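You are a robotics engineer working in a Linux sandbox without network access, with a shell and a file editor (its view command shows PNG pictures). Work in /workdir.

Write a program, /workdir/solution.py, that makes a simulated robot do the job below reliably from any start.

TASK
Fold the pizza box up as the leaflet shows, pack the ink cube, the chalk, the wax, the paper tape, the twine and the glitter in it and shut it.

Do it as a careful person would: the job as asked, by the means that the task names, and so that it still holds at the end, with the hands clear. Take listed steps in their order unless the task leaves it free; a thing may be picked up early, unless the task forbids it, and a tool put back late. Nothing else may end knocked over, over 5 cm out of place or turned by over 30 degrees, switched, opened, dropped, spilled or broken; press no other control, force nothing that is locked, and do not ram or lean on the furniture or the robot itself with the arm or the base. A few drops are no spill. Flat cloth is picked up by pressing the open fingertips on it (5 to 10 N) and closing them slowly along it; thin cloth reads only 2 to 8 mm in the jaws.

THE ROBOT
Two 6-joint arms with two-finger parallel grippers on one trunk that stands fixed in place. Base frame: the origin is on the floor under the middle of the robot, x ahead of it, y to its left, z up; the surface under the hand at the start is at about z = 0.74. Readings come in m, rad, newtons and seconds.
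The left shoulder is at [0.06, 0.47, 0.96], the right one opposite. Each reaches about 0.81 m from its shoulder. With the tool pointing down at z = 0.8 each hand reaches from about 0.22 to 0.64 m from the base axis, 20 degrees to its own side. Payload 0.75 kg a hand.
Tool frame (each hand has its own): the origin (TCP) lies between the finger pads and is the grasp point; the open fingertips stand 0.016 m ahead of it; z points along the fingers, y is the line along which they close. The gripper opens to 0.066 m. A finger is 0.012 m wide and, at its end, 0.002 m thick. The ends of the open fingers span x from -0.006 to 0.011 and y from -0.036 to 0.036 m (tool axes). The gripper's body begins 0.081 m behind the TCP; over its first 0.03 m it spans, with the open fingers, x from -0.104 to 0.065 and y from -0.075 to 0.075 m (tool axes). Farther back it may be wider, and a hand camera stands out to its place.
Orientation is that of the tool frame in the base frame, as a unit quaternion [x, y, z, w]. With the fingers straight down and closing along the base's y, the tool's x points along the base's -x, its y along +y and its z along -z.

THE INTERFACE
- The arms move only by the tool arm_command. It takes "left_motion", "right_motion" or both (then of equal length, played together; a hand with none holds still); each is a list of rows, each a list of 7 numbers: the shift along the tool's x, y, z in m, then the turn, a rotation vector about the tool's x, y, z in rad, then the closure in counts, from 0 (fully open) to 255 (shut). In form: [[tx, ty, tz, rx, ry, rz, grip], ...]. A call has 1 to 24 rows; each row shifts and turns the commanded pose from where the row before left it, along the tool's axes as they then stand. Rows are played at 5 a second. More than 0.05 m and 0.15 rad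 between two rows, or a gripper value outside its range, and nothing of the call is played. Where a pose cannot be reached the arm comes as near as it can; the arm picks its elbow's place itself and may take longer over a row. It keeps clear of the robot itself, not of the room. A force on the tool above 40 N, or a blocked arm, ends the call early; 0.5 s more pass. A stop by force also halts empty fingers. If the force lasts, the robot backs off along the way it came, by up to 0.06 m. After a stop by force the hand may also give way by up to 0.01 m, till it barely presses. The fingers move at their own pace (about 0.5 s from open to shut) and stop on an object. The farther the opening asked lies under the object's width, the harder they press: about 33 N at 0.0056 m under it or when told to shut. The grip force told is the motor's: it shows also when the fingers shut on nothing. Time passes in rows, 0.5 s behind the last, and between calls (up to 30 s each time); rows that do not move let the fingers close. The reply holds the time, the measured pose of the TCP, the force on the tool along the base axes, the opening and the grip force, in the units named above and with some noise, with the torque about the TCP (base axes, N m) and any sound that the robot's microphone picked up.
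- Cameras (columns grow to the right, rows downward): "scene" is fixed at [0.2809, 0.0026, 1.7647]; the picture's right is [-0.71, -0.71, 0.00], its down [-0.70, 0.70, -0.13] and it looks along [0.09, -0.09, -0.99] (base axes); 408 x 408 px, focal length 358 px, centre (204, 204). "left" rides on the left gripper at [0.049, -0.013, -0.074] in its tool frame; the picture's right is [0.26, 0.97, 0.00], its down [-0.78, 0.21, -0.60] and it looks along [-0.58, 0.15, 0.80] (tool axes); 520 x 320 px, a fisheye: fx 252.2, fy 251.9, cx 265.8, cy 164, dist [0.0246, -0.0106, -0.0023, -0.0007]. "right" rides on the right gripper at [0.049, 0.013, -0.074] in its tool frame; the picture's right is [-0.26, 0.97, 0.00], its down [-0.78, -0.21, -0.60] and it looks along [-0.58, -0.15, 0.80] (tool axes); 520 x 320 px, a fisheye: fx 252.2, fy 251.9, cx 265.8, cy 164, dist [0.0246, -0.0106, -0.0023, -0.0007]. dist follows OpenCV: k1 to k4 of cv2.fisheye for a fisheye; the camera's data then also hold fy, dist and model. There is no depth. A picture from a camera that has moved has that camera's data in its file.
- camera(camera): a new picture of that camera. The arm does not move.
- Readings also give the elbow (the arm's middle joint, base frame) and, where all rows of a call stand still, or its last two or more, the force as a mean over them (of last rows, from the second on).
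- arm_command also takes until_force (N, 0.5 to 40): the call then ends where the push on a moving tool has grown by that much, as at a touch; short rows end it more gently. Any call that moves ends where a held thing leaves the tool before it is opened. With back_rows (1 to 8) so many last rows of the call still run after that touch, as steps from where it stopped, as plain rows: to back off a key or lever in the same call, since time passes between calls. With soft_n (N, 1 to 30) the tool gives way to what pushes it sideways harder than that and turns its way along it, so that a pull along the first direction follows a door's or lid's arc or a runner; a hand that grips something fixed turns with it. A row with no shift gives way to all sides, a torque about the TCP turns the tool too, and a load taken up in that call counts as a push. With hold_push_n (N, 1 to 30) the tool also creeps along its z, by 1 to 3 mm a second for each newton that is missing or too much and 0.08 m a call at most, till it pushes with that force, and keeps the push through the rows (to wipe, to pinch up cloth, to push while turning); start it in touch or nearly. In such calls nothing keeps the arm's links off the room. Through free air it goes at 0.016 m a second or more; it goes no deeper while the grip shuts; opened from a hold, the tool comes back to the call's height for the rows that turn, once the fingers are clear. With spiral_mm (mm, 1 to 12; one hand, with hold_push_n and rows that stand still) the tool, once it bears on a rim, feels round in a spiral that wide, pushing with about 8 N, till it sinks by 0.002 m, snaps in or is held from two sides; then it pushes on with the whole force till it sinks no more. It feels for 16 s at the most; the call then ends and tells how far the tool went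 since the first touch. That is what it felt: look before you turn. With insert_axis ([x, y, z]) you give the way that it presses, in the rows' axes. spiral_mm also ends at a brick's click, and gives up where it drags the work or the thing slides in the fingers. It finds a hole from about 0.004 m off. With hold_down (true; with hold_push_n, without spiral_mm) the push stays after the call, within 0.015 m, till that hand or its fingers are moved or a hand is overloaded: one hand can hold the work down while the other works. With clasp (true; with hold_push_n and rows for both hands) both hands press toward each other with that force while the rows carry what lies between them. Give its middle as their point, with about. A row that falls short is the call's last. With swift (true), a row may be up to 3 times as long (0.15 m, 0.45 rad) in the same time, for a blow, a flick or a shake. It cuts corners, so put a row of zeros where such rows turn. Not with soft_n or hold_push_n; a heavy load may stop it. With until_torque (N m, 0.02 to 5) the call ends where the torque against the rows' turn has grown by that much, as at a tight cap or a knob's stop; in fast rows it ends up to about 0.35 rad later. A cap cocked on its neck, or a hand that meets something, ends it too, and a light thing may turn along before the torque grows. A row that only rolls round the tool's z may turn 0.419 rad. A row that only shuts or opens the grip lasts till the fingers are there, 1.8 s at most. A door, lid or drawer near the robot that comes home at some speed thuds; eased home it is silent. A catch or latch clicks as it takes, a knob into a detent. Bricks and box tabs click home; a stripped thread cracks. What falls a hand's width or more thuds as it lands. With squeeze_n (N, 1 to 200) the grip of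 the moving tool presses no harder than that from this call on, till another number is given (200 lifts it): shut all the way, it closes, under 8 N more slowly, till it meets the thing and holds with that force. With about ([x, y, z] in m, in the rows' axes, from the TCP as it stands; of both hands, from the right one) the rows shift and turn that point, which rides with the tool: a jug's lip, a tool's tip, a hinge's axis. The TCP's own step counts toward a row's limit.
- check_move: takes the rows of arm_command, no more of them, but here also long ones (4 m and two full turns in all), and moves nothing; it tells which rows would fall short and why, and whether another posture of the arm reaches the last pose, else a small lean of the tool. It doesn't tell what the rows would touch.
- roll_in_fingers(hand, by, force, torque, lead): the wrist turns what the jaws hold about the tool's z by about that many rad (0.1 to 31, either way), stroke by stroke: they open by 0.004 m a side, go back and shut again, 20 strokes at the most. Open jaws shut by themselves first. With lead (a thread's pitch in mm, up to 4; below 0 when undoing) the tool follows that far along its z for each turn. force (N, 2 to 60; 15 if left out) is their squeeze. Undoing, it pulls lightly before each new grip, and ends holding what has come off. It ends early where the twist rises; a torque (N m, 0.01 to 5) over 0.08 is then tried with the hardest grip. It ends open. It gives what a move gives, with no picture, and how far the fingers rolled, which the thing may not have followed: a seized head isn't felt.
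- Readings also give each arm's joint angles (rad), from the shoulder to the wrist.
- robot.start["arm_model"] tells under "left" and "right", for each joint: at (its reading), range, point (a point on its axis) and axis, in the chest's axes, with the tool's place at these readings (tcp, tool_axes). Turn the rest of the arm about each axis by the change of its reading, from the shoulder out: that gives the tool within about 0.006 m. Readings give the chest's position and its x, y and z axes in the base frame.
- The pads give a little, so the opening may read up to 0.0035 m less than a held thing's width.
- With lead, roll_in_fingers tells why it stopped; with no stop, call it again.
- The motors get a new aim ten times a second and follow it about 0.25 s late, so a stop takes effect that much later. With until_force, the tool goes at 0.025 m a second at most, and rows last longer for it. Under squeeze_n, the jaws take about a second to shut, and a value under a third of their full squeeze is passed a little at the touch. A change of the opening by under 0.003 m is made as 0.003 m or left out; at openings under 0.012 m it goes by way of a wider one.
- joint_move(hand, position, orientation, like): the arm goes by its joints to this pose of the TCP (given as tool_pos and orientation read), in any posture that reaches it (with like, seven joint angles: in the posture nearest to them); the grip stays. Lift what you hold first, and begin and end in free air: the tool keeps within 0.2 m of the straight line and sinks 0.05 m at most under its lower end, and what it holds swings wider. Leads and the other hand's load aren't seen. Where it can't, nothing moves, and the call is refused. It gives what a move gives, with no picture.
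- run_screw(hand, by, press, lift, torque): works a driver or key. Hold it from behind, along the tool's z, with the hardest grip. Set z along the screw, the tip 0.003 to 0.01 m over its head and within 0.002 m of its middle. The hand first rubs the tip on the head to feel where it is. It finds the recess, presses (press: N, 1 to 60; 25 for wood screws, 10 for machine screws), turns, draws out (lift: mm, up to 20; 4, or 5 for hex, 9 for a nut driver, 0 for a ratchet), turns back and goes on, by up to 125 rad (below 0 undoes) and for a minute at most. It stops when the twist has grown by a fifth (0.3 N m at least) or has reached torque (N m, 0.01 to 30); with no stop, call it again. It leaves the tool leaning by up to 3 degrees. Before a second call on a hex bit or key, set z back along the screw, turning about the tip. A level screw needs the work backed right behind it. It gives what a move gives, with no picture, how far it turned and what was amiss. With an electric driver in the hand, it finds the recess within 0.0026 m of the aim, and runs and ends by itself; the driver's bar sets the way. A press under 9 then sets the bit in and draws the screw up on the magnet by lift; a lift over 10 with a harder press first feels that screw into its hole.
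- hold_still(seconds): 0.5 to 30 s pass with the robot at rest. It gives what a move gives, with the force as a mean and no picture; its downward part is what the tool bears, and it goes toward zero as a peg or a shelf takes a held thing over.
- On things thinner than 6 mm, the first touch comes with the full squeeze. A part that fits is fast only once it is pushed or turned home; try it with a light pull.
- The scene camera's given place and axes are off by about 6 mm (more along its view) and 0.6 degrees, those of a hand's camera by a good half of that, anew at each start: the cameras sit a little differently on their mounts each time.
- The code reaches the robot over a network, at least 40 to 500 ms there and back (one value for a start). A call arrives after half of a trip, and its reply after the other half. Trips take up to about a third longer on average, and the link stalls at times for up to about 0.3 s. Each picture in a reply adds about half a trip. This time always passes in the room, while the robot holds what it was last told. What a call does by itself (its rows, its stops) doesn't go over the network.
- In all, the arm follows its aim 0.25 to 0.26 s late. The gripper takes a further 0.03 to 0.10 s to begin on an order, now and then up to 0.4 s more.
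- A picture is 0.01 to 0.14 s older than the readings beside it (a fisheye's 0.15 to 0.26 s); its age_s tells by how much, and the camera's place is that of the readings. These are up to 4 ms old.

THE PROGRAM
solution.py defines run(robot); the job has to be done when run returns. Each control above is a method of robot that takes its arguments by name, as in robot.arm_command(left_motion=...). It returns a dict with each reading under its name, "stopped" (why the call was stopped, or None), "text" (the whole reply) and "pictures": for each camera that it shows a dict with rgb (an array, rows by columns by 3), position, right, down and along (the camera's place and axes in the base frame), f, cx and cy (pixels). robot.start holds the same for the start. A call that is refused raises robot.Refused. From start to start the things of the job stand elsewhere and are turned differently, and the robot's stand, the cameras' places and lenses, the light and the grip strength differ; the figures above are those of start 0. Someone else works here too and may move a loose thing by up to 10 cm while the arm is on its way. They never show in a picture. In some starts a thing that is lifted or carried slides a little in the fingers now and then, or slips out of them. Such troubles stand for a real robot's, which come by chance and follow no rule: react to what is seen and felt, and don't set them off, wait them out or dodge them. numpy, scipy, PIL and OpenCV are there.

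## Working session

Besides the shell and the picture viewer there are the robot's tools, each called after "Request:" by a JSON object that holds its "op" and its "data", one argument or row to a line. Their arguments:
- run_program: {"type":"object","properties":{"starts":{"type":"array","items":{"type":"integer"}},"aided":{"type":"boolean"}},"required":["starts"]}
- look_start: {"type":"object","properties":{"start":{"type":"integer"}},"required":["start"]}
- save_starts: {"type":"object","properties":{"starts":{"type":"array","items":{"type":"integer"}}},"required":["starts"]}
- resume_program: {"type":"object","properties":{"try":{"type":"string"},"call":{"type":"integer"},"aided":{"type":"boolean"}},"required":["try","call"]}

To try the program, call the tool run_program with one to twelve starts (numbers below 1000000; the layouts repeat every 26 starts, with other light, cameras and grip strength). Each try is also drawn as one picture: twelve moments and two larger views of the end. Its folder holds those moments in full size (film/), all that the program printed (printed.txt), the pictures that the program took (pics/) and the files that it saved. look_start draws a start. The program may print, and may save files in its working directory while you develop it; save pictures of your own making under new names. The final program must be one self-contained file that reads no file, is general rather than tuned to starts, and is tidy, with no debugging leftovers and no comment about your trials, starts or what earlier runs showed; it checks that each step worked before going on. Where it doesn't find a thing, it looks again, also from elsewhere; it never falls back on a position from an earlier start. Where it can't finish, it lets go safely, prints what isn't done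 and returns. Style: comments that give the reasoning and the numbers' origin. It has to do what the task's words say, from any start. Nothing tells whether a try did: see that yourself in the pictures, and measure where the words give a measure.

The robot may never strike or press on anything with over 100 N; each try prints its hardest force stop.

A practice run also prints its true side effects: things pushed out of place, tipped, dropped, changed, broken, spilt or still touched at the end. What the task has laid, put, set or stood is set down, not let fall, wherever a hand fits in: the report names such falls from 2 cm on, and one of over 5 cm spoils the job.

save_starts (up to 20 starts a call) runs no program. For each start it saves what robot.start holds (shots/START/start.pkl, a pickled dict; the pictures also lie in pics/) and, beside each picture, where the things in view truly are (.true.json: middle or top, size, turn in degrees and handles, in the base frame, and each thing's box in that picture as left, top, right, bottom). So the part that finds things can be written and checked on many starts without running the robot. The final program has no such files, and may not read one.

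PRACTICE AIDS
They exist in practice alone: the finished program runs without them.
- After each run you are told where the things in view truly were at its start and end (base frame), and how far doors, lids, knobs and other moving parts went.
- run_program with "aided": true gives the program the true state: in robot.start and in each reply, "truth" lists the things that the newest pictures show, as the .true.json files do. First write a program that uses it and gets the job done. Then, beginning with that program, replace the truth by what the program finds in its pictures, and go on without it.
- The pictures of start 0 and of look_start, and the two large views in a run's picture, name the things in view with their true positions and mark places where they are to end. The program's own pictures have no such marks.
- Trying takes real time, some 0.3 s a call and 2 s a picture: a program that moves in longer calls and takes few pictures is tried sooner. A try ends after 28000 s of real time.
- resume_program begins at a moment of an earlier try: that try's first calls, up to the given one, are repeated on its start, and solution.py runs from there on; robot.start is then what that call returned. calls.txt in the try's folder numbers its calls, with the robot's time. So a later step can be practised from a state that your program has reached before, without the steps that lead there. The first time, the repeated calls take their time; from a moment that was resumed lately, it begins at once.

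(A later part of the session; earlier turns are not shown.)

```bash
cd /workdir && awk '/== .*pack the chalk/{p=1} p' runs/125_start100/log.txt | grep -vE "^      |survey|look r|WITHDRAW" | cut -c1-160 | head -64; for s in 101 103; do grep -B4 "no longer there" runs/125_start$s/log.txt | grep -v "^     " | cut -c1-160; done
```

```text
== [500] t=1271 cpu=170 pack the chalk
[500] errand 1.26 left (34, 0) via 0 lean 0 jaws -87 -> -90 0.9s
[504] sight chalk  False 0.94 [355. 304. 748.] 93 local [ 55. 294.   8.] err [ 2. -5.] -93 0
[507] sight chalk (24, 18, 36) True 0.92 [339. 314. 748.] 82 local [ 40. 305.   8.] err [-14.   5.] -93 0
[507] errand none
[509] sight chalk (24, 18, 36) True 0.99 [337. 316. 748.] 84 local [ 38. 307.   8.] err [-16.   7.] -93 0
[509] errand 1.83 left (34, 50) via 0 lean 30 jaws 84 -> 0 0.6s
[509] errand 1.83 left (34, 50) via 0 lean 30 jaws 84 -> 0 0.8s
[511] sight chalk (24, 18, 36) True 1.05 [324. 307. 748.] 82 local [ 24. 300.   8.] err [-29.  -2.] -93 0
[511] errand 0.16 left (34, 50) via 0 lean 15 jaws 83 -> 90 0.4s
[513] sight chalk (24, 18, 36) False 1.05 [324. 307. 748.] 82 local [ 24. 300.   8.] err [-29.  -2.] -93 0
[515] sight chalk (24, 18, 36) True 1.00 [336. 316. 748.] 76 local [ 37. 308.   8.] err [-17.   7.] -93 0
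[515] errand 1.43 left (34, 50) via 0 lean 15 jaws 76 -> 90 0.4s
[517] sight chalk (24, 18, 36) False 1.00 [336. 316. 748.] 76 local [ 37. 308.   8.] err [-17.   7.] -93 0
[519] sight chalk (24, 18, 36) True 0.98 [337. 315. 748.] 81 local [ 38. 306.   8.] err [-16.   6.] -93 0
PRINT pack the chalk: it is never where it was just seen
[526] look l ['back'] True 0.92 err [ 6.4 -4.2 -0.8] top=87/89 inner=92/89 back=42/43 s+=89/89 be+=86/86 w+=97/99 be-=86/87 0.5s
[528] sight chalk (24, 18, 36) True 0.90 [339. 314. 748.] 81 local [ 38. 305.   8.] err [-14.   5.] -93 0
[528] errand 2.36 left (34, 50) via 0 lean 30 jaws 81 -> 0 0.8s
[530] sight chalk (24, 18, 36) True 1.05 [324. 308. 748.] 84 local [ 23. 300.   8.] err [-29.  -1.] -93 0
[530] errand 0.41 left (34, 50) via 0 lean 30 jaws 84 -> 0 0.3s
[532] sight chalk (24, 18, 36) True 1.07 [320. 306. 748.] 87 local [ 18. 299.   8.] err [-33.  -3.] -93 0
LAST chalk 0.97 [-10.  -3.   0.]
PRINT pack the chalk: it is no longer there
[541] look l ['back'] True 0.93 err [ 6.6 -4.2 -0.6] top=87/89 inner=92/89 back=42/43 s+=89/89 be+=86/86 w+=97/100 be-=86/86 0.7s
[543] sight chalk (24, 18, 36) True 0.88 [340. 316. 748.] 72 local [ 40. 307.   8.] err [-13.   7.] -93 0
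[543] errand 3.06 left (34, 50) via 0 lean 15 jaws 72 -> -165 1.2s
[545] sight chalk (24, 18, 36) True 1.02 [335. 310. 748.] 86 local [ 35. 301.   8.] err [-18.   1.] -93 0
[545] errand 1.60 left (34, 50) via 0 lean 30 jaws 86 -> 0 0.7s
[547] sight chalk (24, 18, 36) True 1.02 [323. 306. 748.] 99 local [ 22. 298.   8.] err [-30.  -3.] -93 0
[547] errand 0.29 left (34, 50) via 0 lean 30 jaws -81 -> -90 0.4s
[550] sight chalk (24, 18, 36) True 0.81 [377. 314. 748.] 148 local [ 77. 302.   8.] err [24.  5.] -93 0
[550] errand none
[553] sight chalk (24, 18, 36) False 0.81 [377. 314. 748.] 148 local [ 77. 302.   8.] err [24.  5.] -93 0
[555] sight chalk (24, 18, 36) False 0.81 [377. 314. 748.] 148 local [ 77. 302.   8.] err [24.  5.] -93 0
[558] sight chalk (24, 18, 36) False 0.81 [377. 314. 748.] 148 local [ 77. 302.   8.] err [24.  5.] -93 0
[561] sight chalk (24, 18, 36) True 0.82 [335. 292. 748.] 93 local [ 33. 284.   8.] err [-18. -17.] -93 0
[561] errand 3.11 left (34, 50) via 0 lean 15 jaws -87 -> 15 0.5s
[561] errand 3.11 left (34, 50) via 0 lean 15 jaws -87 -> 15 0.5s
[563] sight chalk (24, 18, 36) False 0.82 [335. 292. 748.] 93 local [ 33. 284.   8.] err [-18. -17.] -93 0
[565] sight chalk (24, 18, 36) True 0.93 [336. 307. 748.] 87 local [ 36. 299.   8.] err [-17.  -2.] -93 0
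PRINT pack the chalk: it is never where it was just seen
[572] look l ['back'] True 0.91 err [ 6.7 -3.9 -0.6] top=87/89 inner=92/89 back=42/43 s+=89/90 be+=86/85 w+=97/100 be-=86/86 0.8s
[574] sight chalk (24, 18, 36) True 0.90 [339. 313. 748.] 84 local [ 39. 304.   8.] err [-14.   4.] -93 0
[574] errand none
[576] sight chalk (24, 18, 36) True 1.04 [337. 314. 748.] 82 local [ 36. 305.   8.] err [-16.   5.] -93 0
[576] errand 1.95 left (34, 50) via 0 lean 30 jaws 83 -> 0 0.6s
[576] errand 1.95 left (34, 50) via 0 lean 30 jaws 83 -> 0 0.7s
[578] sight chalk (24, 18, 36) True 1.06 [322. 308. 748.] 87 local [ 21. 300.   8.] err [-31.  -1.] -93 0
[578] errand 0.77 left (34, 50) via 0 lean 30 jaws 87 -> 0 0.2s
[580] sight chalk (24, 18, 36) True 1.07 [316. 305. 748.] 90 local [ 15. 298.   8.] err [-37.  -4.] -93 0
LAST chalk 0.98 [-8. -4.  0.]
PRINT pack the chalk: it is no longer there
[589] look l ['back'] True 0.93 err [ 6.6 -3.9 -0.7] top=87/89 inner=92/89 back=42/42 s+=89/90 be+=86/85 w+=97/99 be-=86/86 0.5s
[591] sight chalk (24, 18, 36) True 0.91 [339. 313. 748.] 87 local [ 38. 303.   8.] err [-14.   4.] -93 0
[591] errand 3.11 left (34, 50) via 0 lean 30 jaws 87 -> 0 2.4s
[593] sight chalk (24, 18, 36) True 1.03 [324. 306. 748.] 106 local [ 22. 298.   8.] err [-29.  -3.] -93 0
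[593] errand 0.28 left (34, 50) via 0 lean 15 jaws 106 -> 90 0.6s
[595] sight chalk (24, 18, 36) False 1.03 [324. 306. 748.] 106 local [ 22. 298.   8.] err [-29.  -3.] -93 0
[597] sight chalk (24, 18, 36) True 1.00 [336. 316. 748.] 76 local [ 35. 307.   8.] err [-17.   7.] -93 0
[597] errand 1.83 left (34, 50) via 0 lean 15 jaws 76 -> 90 1.0s
[599] sight chalk (24, 18, 36) False 1.00 [336. 316. 748.] 76 local [ 35. 307.   8.] err [-17.   7.] -93 0
[601] sight chalk (24, 18, 36) True 0.98 [336. 314. 748.] 92 local [ 36. 305.   8.] err [-17.   5.] -93 0
[601] errand 3.06 left (34, 50) via 0 lean 30 jaws 92 -> 0 0.7s
[474] sight chalk  True 1.12 [465. 161. 748.] 96 local [142. 178.   8.] err [ 2. -2.] -83 0
LAST chalk 0.28 [19. 15.  0.]
PRINT pack the chalk: it is no longer there
[544] sight ink cube  True 1.14 [387. 204. 748.] 10 local [ 56. 188.   8.] err [  8. -14.] 9 0
LAST ink cube 0.99 [-11.  16.   0.]
PRINT pack the ink cube: it is no longer there
```

```bash
cd /workdir; ls; wc -l src/*; cat src/60_strokes.py
```

```text
__pycache__
an1.py
an2.py
an3.py
an4.py
an5.py
an6.py
an7.py
boxm.py
cam0.py
cams.py
dry.py
e1.py
e2.py
ed.py
ex
f2a.txt
f2b.txt
f_a.txt
f_b.txt
fake.py
fake1.txt
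fake2.py
final.sh
fits.pkl
held.py
homes.py
kin.py
last.sh
lay.py
leaf2.py
leaf3.py
lg.sh
lib0.py
lifts.py
mk.sh
mont.py
nr.py
nr2.py
obl.py
odd.png
odd2.png
odd3.png
odd4.png
old
par.sh
pics
pics.py
rl.sh
runs
seg.sh
shots
solution.py
solution_116.py
solution_118.py
solution_123.py
src
src_073
src_077
src_085
src_086
src_090
src_092
src_099
src_110
src_116
src_117
src_118
src_123
src_old
start0
t1.py
t10.py
t11.py
t12.py
t13.py
t14.py
t15.py
t16.py
t17.py
t18.py
t2.py
t20.py
t21.py
t22.py
t22.sh
t23.py
t24.py
t25.py
t26.py
t27.py
t28.py
t29.py
t3.py
t30.py
t31.py
t32.py
t33.py
t34.py
t35.py
t36.py
t37.py
t4.py
t40.py
t41.py
t5.py
t6.py
t7.py
t8.py
t9.py
t91.py
t95.py
t_gap.py
t_ik.py
t_lay.py
t_plan.py
top.py
tum.py
v
v57.png
v76.py
vt.py
    12 src/05_head.py
    91 src/10_geom.py
   184 src/20_arm.py
   138 src/25_hull.py
   190 src/30_box.py
   148 src/40_vision.py
   195 src/42_top.py
   174 src/45_estimate.py
   113 src/50_hands.py
   408 src/60_strokes.py
   469 src/70_job.py
   350 src/80_fold.py
   232 src/85_pack.py
    84 src/90_run.py
   219 src/dbg.py
  3007 total


# ---------------------------------------------------------------- strokes

TIP_HALF = 5.2 * MM                  # half the width of a fingertip's edge
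HOLD = 28.0                          # N; with less the push on an edge slides the box


def astride(crease, lean, sideways, flip):
    """Tool axes with one finger beyond the other as seen from the crease. The tips lean toward the crease by `lean`
    and along it by `sideways` degrees; `flip` (1 or -1) picks the side on which the camera rides."""
    y = flip * crease.out
    upright = np.array([np.cross(y, -crease.up), y, -crease.up]).T
    return about(crease.axis, -lean) @ about(crease.out, sideways) @ upright


def one_finger(crease, R, width, tip, outer=1, push=None):
    """The aim that puts the lowest part of the outer (1) or inner (-1) fingertip's pad at a point."""
    finger = R[:, 1] * np.sign(R[:, 1] @ crease.out) * outer * width / 2
    corner = -R[:, 0] * TIP_HALF * np.clip(R[:, 0] @ crease.up / 0.1, -1, 1)
    return Aim(tip - finger - corner, R, width, push)


def holds(box, arm, spots, force=HOLD):
    """Ways (price, aims) to press a level panel down with the shut fingertips, at one of the spots (price, panel, x, y)."""
    options = []
    spots = [(price, box.on(panel, [x * MM, y * MM, 0]) + UP * CARD / 2) for price, panel, x, y in spots]
    away = bearing(spots[0][1] - arm.chain.shoulder)
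    for lean, swerve, roll in product((15, 28, 42), (-35, 0, 35), (0, 90, -90, 180)):
        R = attitude(away + swerve, lean, away + swerve + roll)
        lowest = (finger_points(0.0) @ R.T)[:, 2].min()
        for price, spot in spots:
            aim = Aim(spot - UP * lowest, R, 0.0, -force * UP)
            options.append((price + abs(lean - 22) / 400 + abs(swerve) / 1000 + abs(roll) / 2000, [backed(aim, 0.06), aim]))
    return options


def on_flank(point, heading, lean, roll, inward, force):
    """Aims that press the flank of the shut fingers on the top of a wall. Fingertips would dig into the card."""
    R = attitude(heading, lean, heading + roll)
    flank = finger_points(0.0, 0.015, 2)[1::2] @ R.T
    aim = Aim(point - flank[np.argmin(flank @ (UP + 0.3 * inward))], R, 0.0, force * (0.15 * inward - UP))
    return [raised(aim, 0.02), aim]


def stages(aim, nodes, count):
    """For each leg between rows of arguments to `aim`, so many aims along it."""
    return [[aim(*node) for node in np.linspace(a, b, count + 1)[1:]] for a, b in zip(nodes, nodes[1:])]


class Stroke:
    """A way for one hand to bend the crease `name` to the angle `end`, touching only the panels `touches`.
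    outline(box) gives a few aims that span the room it needs, the first of them in free air."""

    def __init__(self, arm, name, end, station=0, sideways=0, flip=1, price=0.0):
        """`station` is the hand's place along the crease (mm); for `sideways` and `flip` see astride."""
        self.arm, self.name, self.end, self.touches = arm, name, end, carried_by(name)
        self.station, self.sideways, self.flip, self.price = station, sideways, flip, price

    @classmethod
    def options(cls, arms, name, end, stations):
        return [cls(arm, name, end, station, sideways, flip, abs(sideways) / 150 + abs(station - stations[0]) / 300)
                for arm, station, sideways, flip in product(arms, stations, (0, -15, 15, -30, 30), (1, -1))]

    @property
    def manner(self):
        return type(self), self.name, self.arm.name, self.sideways, self.flip

    def card(self, box):
        """Points of the card that stand off the table at some time of the stroke."""
        bends = np.linspace(box.angles[self.name], self.end, 5)
        return np.vstack([box.standing()] + [box.bent({self.name: a}).standing(carried_by(self.name)) for a in bends])

    def helps(self, box, other):
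        """For each job of the other hand: its options, the card that is in its way, the working hand's aims meanwhile."""
        spots = [spot for spot in self.hold_spots() if depth_in(spot[1], spot[2:]) >= 12]
        return [(holds(box, other, spots), self.card(box), self.outline(box))]

    def hazards(self, box):
        """Obstacles for the other hand where this one may get to unbidden."""
        return []


class FlapStroke(Stroke):
    """Raises a flap that lies on the table and bends it over, with the pad of one open finger. No fingertip gets under
    card that lies flat: the pad first lifts the cut edge by friction till the crease keeps a little of the bend."""

    LEAN = 6            # degrees; with 25 the edge slips off the pad
    LIFT = 22           # degrees; some 8 of them stay
    STOOD = 60          # degrees; by here the edge slides freely on the pad

    @property
    def length(self):
        """From the crease to the cut edge, in mm."""
        return WALL if self.name.startswith("side") else 31

    def hand(self, crease, degrees, tip, push):
        """The idle finger stays over the card; as the flap rises it can come in and make room for the other hand."""
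        width = np.interp(degrees, [40, 80], [OPEN, 0.024])
        return one_finger(crease, astride(crease, self.LEAN, self.sideways, self.flip), width, tip, push=push)

    def grip(self, degrees):
        """The push (N) on the cut edge that friction needs. A shorter flap is the stiffer lever, and the higher it
        stands the more of the push lifts it."""
        return 18 * (WALL / self.length) ** 0.4 * np.interp(degrees, [10, 22], [1, 0.7])

    def force(self, degrees):
        """The push (N) behind the flap that bends it on; with more the finger would run over it."""
        return np.interp(degrees, [20, 60, 90], [14, 9, 7]) * (WALL / self.length) ** 0.5

    def on_edge(self, box, degrees, force=0.0, off=0.0, lift=0.0):
        """The fingertip against the cut edge, or `off` metres clear of it, pushing toward the crease and lifting."""
        crease = Crease(box, self.name)
        way = crease.way(degrees)
        tip = crease.face(self.station, self.length, degrees) + off * way
        return self.hand(crease, degrees, tip, lift * crease.way(degrees + 90) - force * way)

    def behind(self, box, degrees, force=0.0, off=0.0):
        """The finger behind the flap. Its edge slides up the pad as it rises; past upright the tip pushes its face."""
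        crease = Crease(box, self.name)
        edge = crease.face(self.station, self.length, degrees)
        depth = min((0.27 * self.length + abs(self.sideways) / 15 * (degrees > 55)) * MM, edge[2] - TABLE_Z)
        inward = crease.way(max(degrees, 90) + 90)
        tip = edge - depth * crease.way(max(degrees, 90 - self.LEAN)) - off * inward
        return self.hand(crease, degrees, tip, force * inward)

    def tip(self, crease, now):
        return now.p - one_finger(crease, now.R, now.width, np.zeros(3)).p

    def reach(self, box, now):
        """How far (m) the fingertip is out from the crease."""
        crease = Crease(box, self.name)
        return (self.tip(crease, now) - crease.origin) @ crease.out

    def bent(self, box, now):
        """The flap's angle by where the fingertip behind it has got to."""
        crease = Crease(box, self.name)
        return crease.angle(self.tip(crease, now))

    def lifted(self, box, now):
        """While lifting: the flap's angle by the fingertip's height, and how far (m) that has run on toward the crease."""
        crease = Crease(box, self.name)
        tip = self.tip(crease, now) - crease.origin
        angle = np.arcsin(np.clip((tip @ crease.up + 0.0005) / (self.length * MM), -1, 1))
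        return np.degrees(angle), self.length * MM * np.cos(angle) - tip @ crease.out

    def hold_spots(self):
        """Off the line of the push the box would turn, and far from the crease it would tip."""
        parent, point, axis, _ = PANELS[self.name]
        along, inward = np.abs(axis), np.array([axis[1], -axis[0]])
        return [(abs(aside) / 80 + (deep - 70) / 200, parent, *(point + (self.station + aside) * along + deep * inward))
                for aside in (0, -20, 20) for deep in (75, 95, 115)]

    def hazards(self, box):
        """A flap may flip up while it is lifted; the hand then runs on by as much as its joints have yielded."""
        end = self.arm.run_on(self.on_edge(box, 20, self.grip(20), lift=8))
        return [Obstacle(arm_points(self.arm, [end]), 0.03, -0.04, weight=4)]

    def outline(self, box):
        start = self.behind(box, box.angles[self.name], off=0.004)
        return [raised(start, 0.04), start, self.on_edge(box, 5, self.grip(5))] + [self.behind(box, a) for a in np.linspace(45, self.end, 4)]


class EarStroke(Stroke):
    """Pinches an ear and turns it about its crease. A mere push would tip the limp side over instead, till the ear's
    corner digs into the floor."""

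    RADIUS, HEIGHT = 35, 23              # mm of the fingertips from the ear's crease and from the side's

    def __init__(self, arm, name, end, upright, flip):
        """The side is kept at `upright` degrees meanwhile: the more it leans out, the farther the hand reaches."""
        super().__init__(arm, name, end, flip=flip, price=(86 - upright) / 40)
        self.upright, self.side, self.sign = upright, PANELS[name][0], 1 if name[-1] == "+" else -1
        self.touches = [name, self.side]

    @classmethod
    def options(cls, arms, name, end):
        return [cls(arm, name, end, upright, flip) for arm, upright, flip in product(arms, (86, 78, 70), (1, -1))]

    def aim(self, box, degrees, width=0.0, upright=None):
        crease = Crease(box.bent({self.side: upright or self.upright}), self.name)
        y, z = self.flip * crease.way(degrees + 90), -self.sign * crease.along
        tip = crease.origin + (self.RADIUS * crease.way(degrees) - (HALF_Y + self.HEIGHT) * z) * MM
        return Aim(tip, np.array([np.cross(y, z), y, z]).T, width)

    def hold_spots(self):
        return [(abs(x) / 300 + y / 500, "floor", x, -self.sign * y) for x in (0, -25, 25) for y in (5, 35)]

    def outline(self, box):
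        start = self.aim(box, box.angles[self.name], OPEN)
        return ([raised(start, 0.04), start._replace(width=0.04)] + [self.aim(box, a) for a in np.linspace(30, self.end, 5)]
                + [self.last(box)])

    def last(self, box):
        """A crease stays anywhere within some 8 degrees of its rest, so the side is left as upright as it will stay."""
        return self.aim(box, 90, upright=89)


class FrontStroke(FlapStroke):
    """Raises the front wall by the inner wall's edge. Of the three creases in a row the one that is bent furthest
    first gives for good. That has to be the wall top's, so the finger keeps low and pushes the edge inward; the idle
    fingertip then presses the front wall back on the table."""

    LIFT, length = 28, 83
    # The front wall's angle, the bend above it, how far the tip is below the edge (mm), and the push (N).
    BREAK = np.array([(2, 2, 4, 9), (8, 14, 4, 10), (12, 28, 4, 11), (12, 55, 7, 7.5)])
    # Then the finger takes a deeper hold and follows the wall's own arc. With a bend over 90 only the top would give.
    RAISE = np.array([(2, 35, 20, 4), (16, 58, 20, 5), (45, 60, 20, 5), (85, 60, 20, 5)])

    def against(self, box, wall, bend, depth, force=0.0, off=0.0):
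        crease = Crease(box, "front")
        edge = Crease(box.bent({"front": wall}), "top").face(self.station, 44, bend)
        depth = min((depth + abs(self.sideways) / 15) * MM, edge[2] - TABLE_Z)
        inward = crease.way(max(wall + bend, 90) + 90)
        tip = edge - depth * crease.way(max(wall + bend, 90 - self.LEAN)) - off * inward
        width = np.interp(wall + bend, [40, 100], [OPEN, 0.036])
        return one_finger(crease, astride(crease, self.LEAN, self.sideways, self.flip), width, tip, push=force * inward)

    def pinning(self, box, height, down=0.0):
        """The outer pad against the edge, and the inner fingertip so many mm over the middle of the front wall."""
        crease = Crease(box, "front")
        R = astride(crease, self.LEAN, self.sideways, self.flip)
        tip = crease.face(self.station, 24, 0) + height * MM * UP
        return one_finger(crease, R, 0.024, tip, outer=-1, push=-4 * crease.out - down * UP)

    def outline(self, box):
        start = self.against(box, *self.BREAK[0, :3], off=0.006)
        return ([raised(start, 0.04), start, self.on_edge(box, 5, self.grip(5)), self.pinning(box, 4)]
                + [self.against(box, *node) for node in self.RAISE[1:]])


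class RollStroke(Stroke):
    """Rolls the wall top and the inner wall over. One fingertip bends them while the other comes down outside the
    front wall, so that in the end the doubled wall stands between the pads. The other hand then presses its ridge."""

    # Angles of front wall, wall top and inner wall; the fingertip's distance from the inner wall's crease and the
    # outer pad's gap to the wall (mm); the push (N) across the inner wall.
    PATH = np.array([(86, 52, 10, 30, 12, 4),        # upright first, or the inner wall would drag the ears in
                     (89, 70, 15, 32, 10, 6),
                     (89, 85, 35, 33, 7, 7),         # the inner wall breaks over the ears and sweeps them back
                     (89, 88, 62, 33, 4, 4)])        # here the tabs come to stand on the floor
    # To pass on to their slots they have to lift the wall top. A plain pinch locks; so the hand rocks about the wall's
    # upper corner meanwhile, and the inner pad drags the inner wall up. Lean, depth of the tips (mm), opening (m):
    ROCK = np.array([(-15, 24, 0.031), (2, 24, 0.010)])
    PASSED = 0.0068, 0.0105                          # m between the pads; three layers of card read 0.008 to 0.009
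    LATCH = 31                                       # N; the tabs click at about this push
    SHUT = 90, 60, 120

    @classmethod
    def options(cls, arms, price=0.0):
        strokes = [cls(arm, "front", 90, station * arm.side, sideways * arm.side, flip, price + abs(sideways - 15) / 100 + (55 - station) / 200)
                   for arm, station, sideways, flip in product(arms, (45, 55), (5, 15, 25), (1, -1))]
        for stroke in strokes:
            stroke.touches += ["front ear+", "front ear-"]
        return strokes

    def aim(self, box, wall, top, bend, radius, gap, force=0.0, off=0.0):
        crease, inner = Crease(box, "front"), Crease(box.bent({"front": wall, "top": top}), "inner")
        outward, total = inner.way(bend - 90), wall + top + bend
        # Leaning, the outer finger reaches lower than the inner one.
        R = astride(crease, np.interp(total, [100, 150, 200, 245], [5, 25, 25, 0]), self.sideways, self.flip)
        tip = inner.face(self.station, radius, bend) + (off + np.interp(total, [150, 200], [0.002, 0])) * outward
        # The outer pad meets the wall at its upper corner or with its tip.
        corner, jaws, normal = crease.face(self.station, WALL, wall) - tip, self.flip * R[:, 1], crease.way(wall - 90)
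        width = max(corner @ jaws, corner @ normal / (jaws @ normal)) + gap * MM
        width = np.clip(width * np.interp(total, [115, 145], [0, 1]), 0, OPEN)
        return one_finger(crease, R, width, tip, outer=-1, push=-force * outward)

    def pinch(self, box, lean, depth, opening):
        """The outer pad on the wall's upper corner."""
        crease = Crease(box, "front")
        R = astride(crease, lean, self.sideways, self.flip)
        return one_finger(crease, R, opening, crease.face(self.station, WALL, 90) - depth * MM * crease.way(90 - lean))

    def legs(self, box, count):
        """The roll in legs of so many aims; the first is only its start."""
        path = np.vstack([(*(box.angles[name] for name in carried_by("front")), *self.PATH[0, 3:5], 0), self.PATH])
        return [[self.aim(box, *path[0], off=0.016)]] + stages(partial(self.aim, box), path, count)

    def hold_spots(self):
        return [(abs(y - self.station) / 300 + x / 300, "floor", x, y) for x in (10, 35) for y in range(-60, 61, 30)]

    def helps(self, box, other):
        presses = [(y / 500 + (60 - lean) / 100 + abs(across - 50) / 300,
                    on_flank(box.at(-63, y * other.side, 45.5), box.yaw - (90 - across) * other.side, lean, roll, box.axes[:, 0], self.LATCH))
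                   for y, lean, across, roll in product((20, 35, 50), (50, 55, 60), (35, 50, 65), (90, -90))]
        return super().helps(box, other) + [(presses, box.standing(carried_by("back")), [self.pinch(box, *self.ROCK[1])])]

    def outline(self, box):
        ends = [leg[-1] for leg in self.legs(box, 1)[:-1]]
        return [raised(ends[0], 0.04)] + ends + [self.pinch(box, *node) for node in self.ROCK]


class LimpRollStroke(RollStroke):
    """The roll after a go that has failed. The creases may then be too limp to draw the wall up, and their angles are
    hard to see. So the inner fingertip sweeps over all places where the inner wall can be, and the outer finger raises
    the front wall and stays on it."""

    # The inner fingertip before the front crease and above it (mm), the lean, and the opening (mm).
    SWEEP = np.array([(62, 52, 10, 0), (24, 54, 22, 22), (-17, 49, 27, 66), (-28, 49, 27, 48), (-30, 46, 27, 35)])

    def sweeping(self, box, before, above, lean, opening):
        crease = Crease(box, "front")
        tip = crease.origin + (self.station * crease.along + before * crease.out + above * crease.up) * MM
        return one_finger(crease, astride(crease, lean, self.sideways, self.flip), opening * MM, tip, outer=-1)

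    def legs(self, box, count):
        inward = -2 * Crease(box, "front").out
        path = np.c_[self.PATH[1:, :3], [(27, -1, 3), (29, -1, 5), (31, 0, 4)]]
        legs = stages(partial(self.sweeping, box), self.SWEEP, count) + [[self.aim(box, *path[0])]] + stages(partial(self.aim, box), path, count)
        return [[self.sweeping(box, *self.SWEEP[0])]] + [
            [aim._replace(push=inward + (0 if aim.push is None else aim.push[2]) * UP) for aim in leg] for leg in legs]


class BackStroke(Stroke):
    """Raises the back wall, with the lid in line with it, by pinching a wing. The wing turns between the pads."""

    HEIGHT, OVERLAP = 22, 9                        # mm: the pivot off the lid, and the tips beyond it

    @classmethod
    def options(cls, arms, end):
        return [cls(arm, "back", end, 160, lean, flip, lean / 200) for arm, lean, flip in product(arms, (0, 15, 30), (1, -1))]

    def aim(self, box, degrees, width=0.0):
        bent, wing = box.bent({"back": degrees}), "wing" + self.arm.mark
        crease = Crease(bent, wing)
        pivot = crease.origin + (self.station * crease.along + self.HEIGHT * crease.way(bent.angles[wing])) * MM
        R = astride(Crease(box.bent({"back": 0}), wing), 0, 0, self.flip)
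        R = about(Crease(box, "back").axis, np.interp(degrees, [0, 90], [self.sideways, 44])) @ R
        return Aim(pivot + R[:, 2] * self.OVERLAP * MM, R, width)

    def hold_spots(self):
        return [(abs(x - 10) / 300 + y / 300, "floor", x, -self.arm.side * y) for x in (-20, 0, 20) for y in (25, 45)]

    def outline(self, box):
        start = self.aim(box, box.angles["back"], 0.03)
        return [raised(start._replace(width=OPEN), 0.04), start] + [self.aim(box, a) for a in np.linspace(30, self.end, 4)]


class LidStroke(Stroke):
    """Pushes the lid shut from behind with the far finger, while the near one tucks the flap in. The other hand holds
    the box down by a side wall at first, and stands behind the back wall during the tuck."""

    LENGTH, DEPTH = 129, 25                        # mm: the lid, and the far fingertip below its edge
    BENT = 108                                     # degrees; from 100 on the flap's edge clears the inner wall
    JAWS = 57                                      # mm; opening them fully then frees the flap
    RADIUS = JAWS * np.tan(np.radians(BENT - 90)) - 2        # mm of the near fingertip below the flap's crease
    LOWERED, TUCKED = 66, 80                       # the lid's angles; at 75 the flap's edge is level with the wall top
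    # The tuck, as arguments of jig: the near pad closes in and bends the flap, and the lid sinks.
    TUCK = np.array([(LOWERED, 34, 0, 1.5), (LOWERED, 16, 1.5, 1.5), (LOWERED, 6, 3, 1.5), (LOWERED, 0, 6, 1),
                     (LOWERED + 2, 0, 12, 1), (74, 0, 12, 1.5), (TUCKED, 0, 12, 2.5), (TUCKED, 0, 3, 3)])
    # The rest, as arguments of on_lid. The hand rolls on the far fingertip: were that to slide, it would drag the box.
    CLOSE = np.array([(TUCKED, -8, 70, 3), (82, 0, 69, 4), (86, 6, 69, 5), (90, 10, 69, 7), (93, 10, 69, 11)])

    def aim(self, box, wall, bend, force=0.0, off=0.0):
        """The far fingertip on the lid. The hand leans more and more, which keeps the near one above the flap."""
        crease, total = Crease(box, "back"), wall + bend
        edge = Crease(box.bent({"back": wall}), "lid").face(self.station, self.LENGTH, bend)
        inward = crease.way(max(total, 90) + 90)
        tip = edge - self.DEPTH * MM * crease.way(max(total, 84)) - off * inward
        R = astride(crease, np.interp(total, [110, 145], [6, 22]), self.sideways, self.flip)
        return one_finger(crease, R, OPEN, tip, push=force * inward)

    def jig(self, box, bend, short=0.0, along=0.0, down=1.0):
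        """The far fingertip on the lid and the near pad flat on the bent flap, or `short` mm before it. Once the pad
        touches the flap's root it sets the flap's angle, however hard it pushes along the lid (N)."""
        crease, bent = Crease(box, "back"), box.bent({"back": 90, "lid": bend})
        forward = crease.way(90 + bend)
        near = Crease(bent, "flap").face(self.station, self.RADIUS, self.BENT) + short * MM * forward
        R = astride(crease, 180 - bend - self.BENT, self.sideways, self.flip)
        width = np.interp(short, [16, 34], [self.JAWS * MM, OPEN])
        return one_finger(crease, R, width, near, outer=-1, push=down * crease.way(180 + bend) - along * forward)

    def on_lid(self, box, bend, lean, radius, force):
        """The far fingertip on the lid, so many mm from its crease."""
        crease = Crease(box, "back")
        tip = Crease(box.bent({"back": 90}), "lid").face(self.station, radius, bend)
        return one_finger(crease, astride(crease, lean, self.sideways, self.flip), OPEN, tip, push=force * crease.way(180 + bend))

    def helps(self, box, other):
        inward, behind = -other.side * box.axes[:, 1], box.axes[:, 0]
        downs = [((60 - lean) / 100 + abs(swerve) / 300,
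                  on_flank(box.at(-25, other.side * 85, 40.5), bearing(inward) + swerve, lean, roll, inward, 14))
                 for lean, swerve, roll in product((50, 55, 60), (-30, -15, 0, 15, 30), (90, -90))]
        stops = []
        for lean, back in product((15, 30, 45), (0, 90, 180, 270)):
            R = attitude(bearing(inward), lean, box.yaw + back)
            fingers = finger_points(0.0, 0.04, 11) @ R.T
            nearest = (fingers[fingers[:, 2] < 0.019] @ behind).min()
            stop = Aim(box.at(70.5, self.station, 26) - nearest * behind, R, 0.0)
            clear = stop._replace(p=stop.p + 0.012 * behind)
            stops.append((lean / 300, [raised(clear, 0.04), clear, stop]))
        upright, outline = box.bent({"back": 90}), self.outline(box)
        return [(downs, np.vstack([upright.bent({"lid": a}).standing(self.touches) for a in (0, 15, 30, 45)]), outline[:5]),
                (stops, np.zeros((0, 3)), outline[5:])]

    def outline(self, box):
        start = self.aim(box, box.angles["back"], box.angles["lid"], off=0.015)
        return ([raised(start, 0.05), start] + [self.aim(box, 90, a) for a in (0, 22, 45, self.LOWERED)]
                + [self.jig(box, *self.TUCK[0]), self.jig(box, self.TUCKED), self.on_lid(box, *self.CLOSE[-1])])


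def side_grips(box, arm):
    """Ways (price, aim) to pinch the side wall that is nearer to an arm."""
    crease, angle = Crease(box, "side" + arm.mark), box.angles["side" + arm.mark]
    return [(abs(station) / 300 + abs(sideways) / 150,
             Aim(crease.origin + (station * crease.along + 24 * crease.way(angle)) * MM, astride(crease, 90 - angle, sideways, flip), 0.03))
            for station, sideways, flip in product((0, -30, 30), (0, -15, 15, -30, 30), (1, -1))]
```

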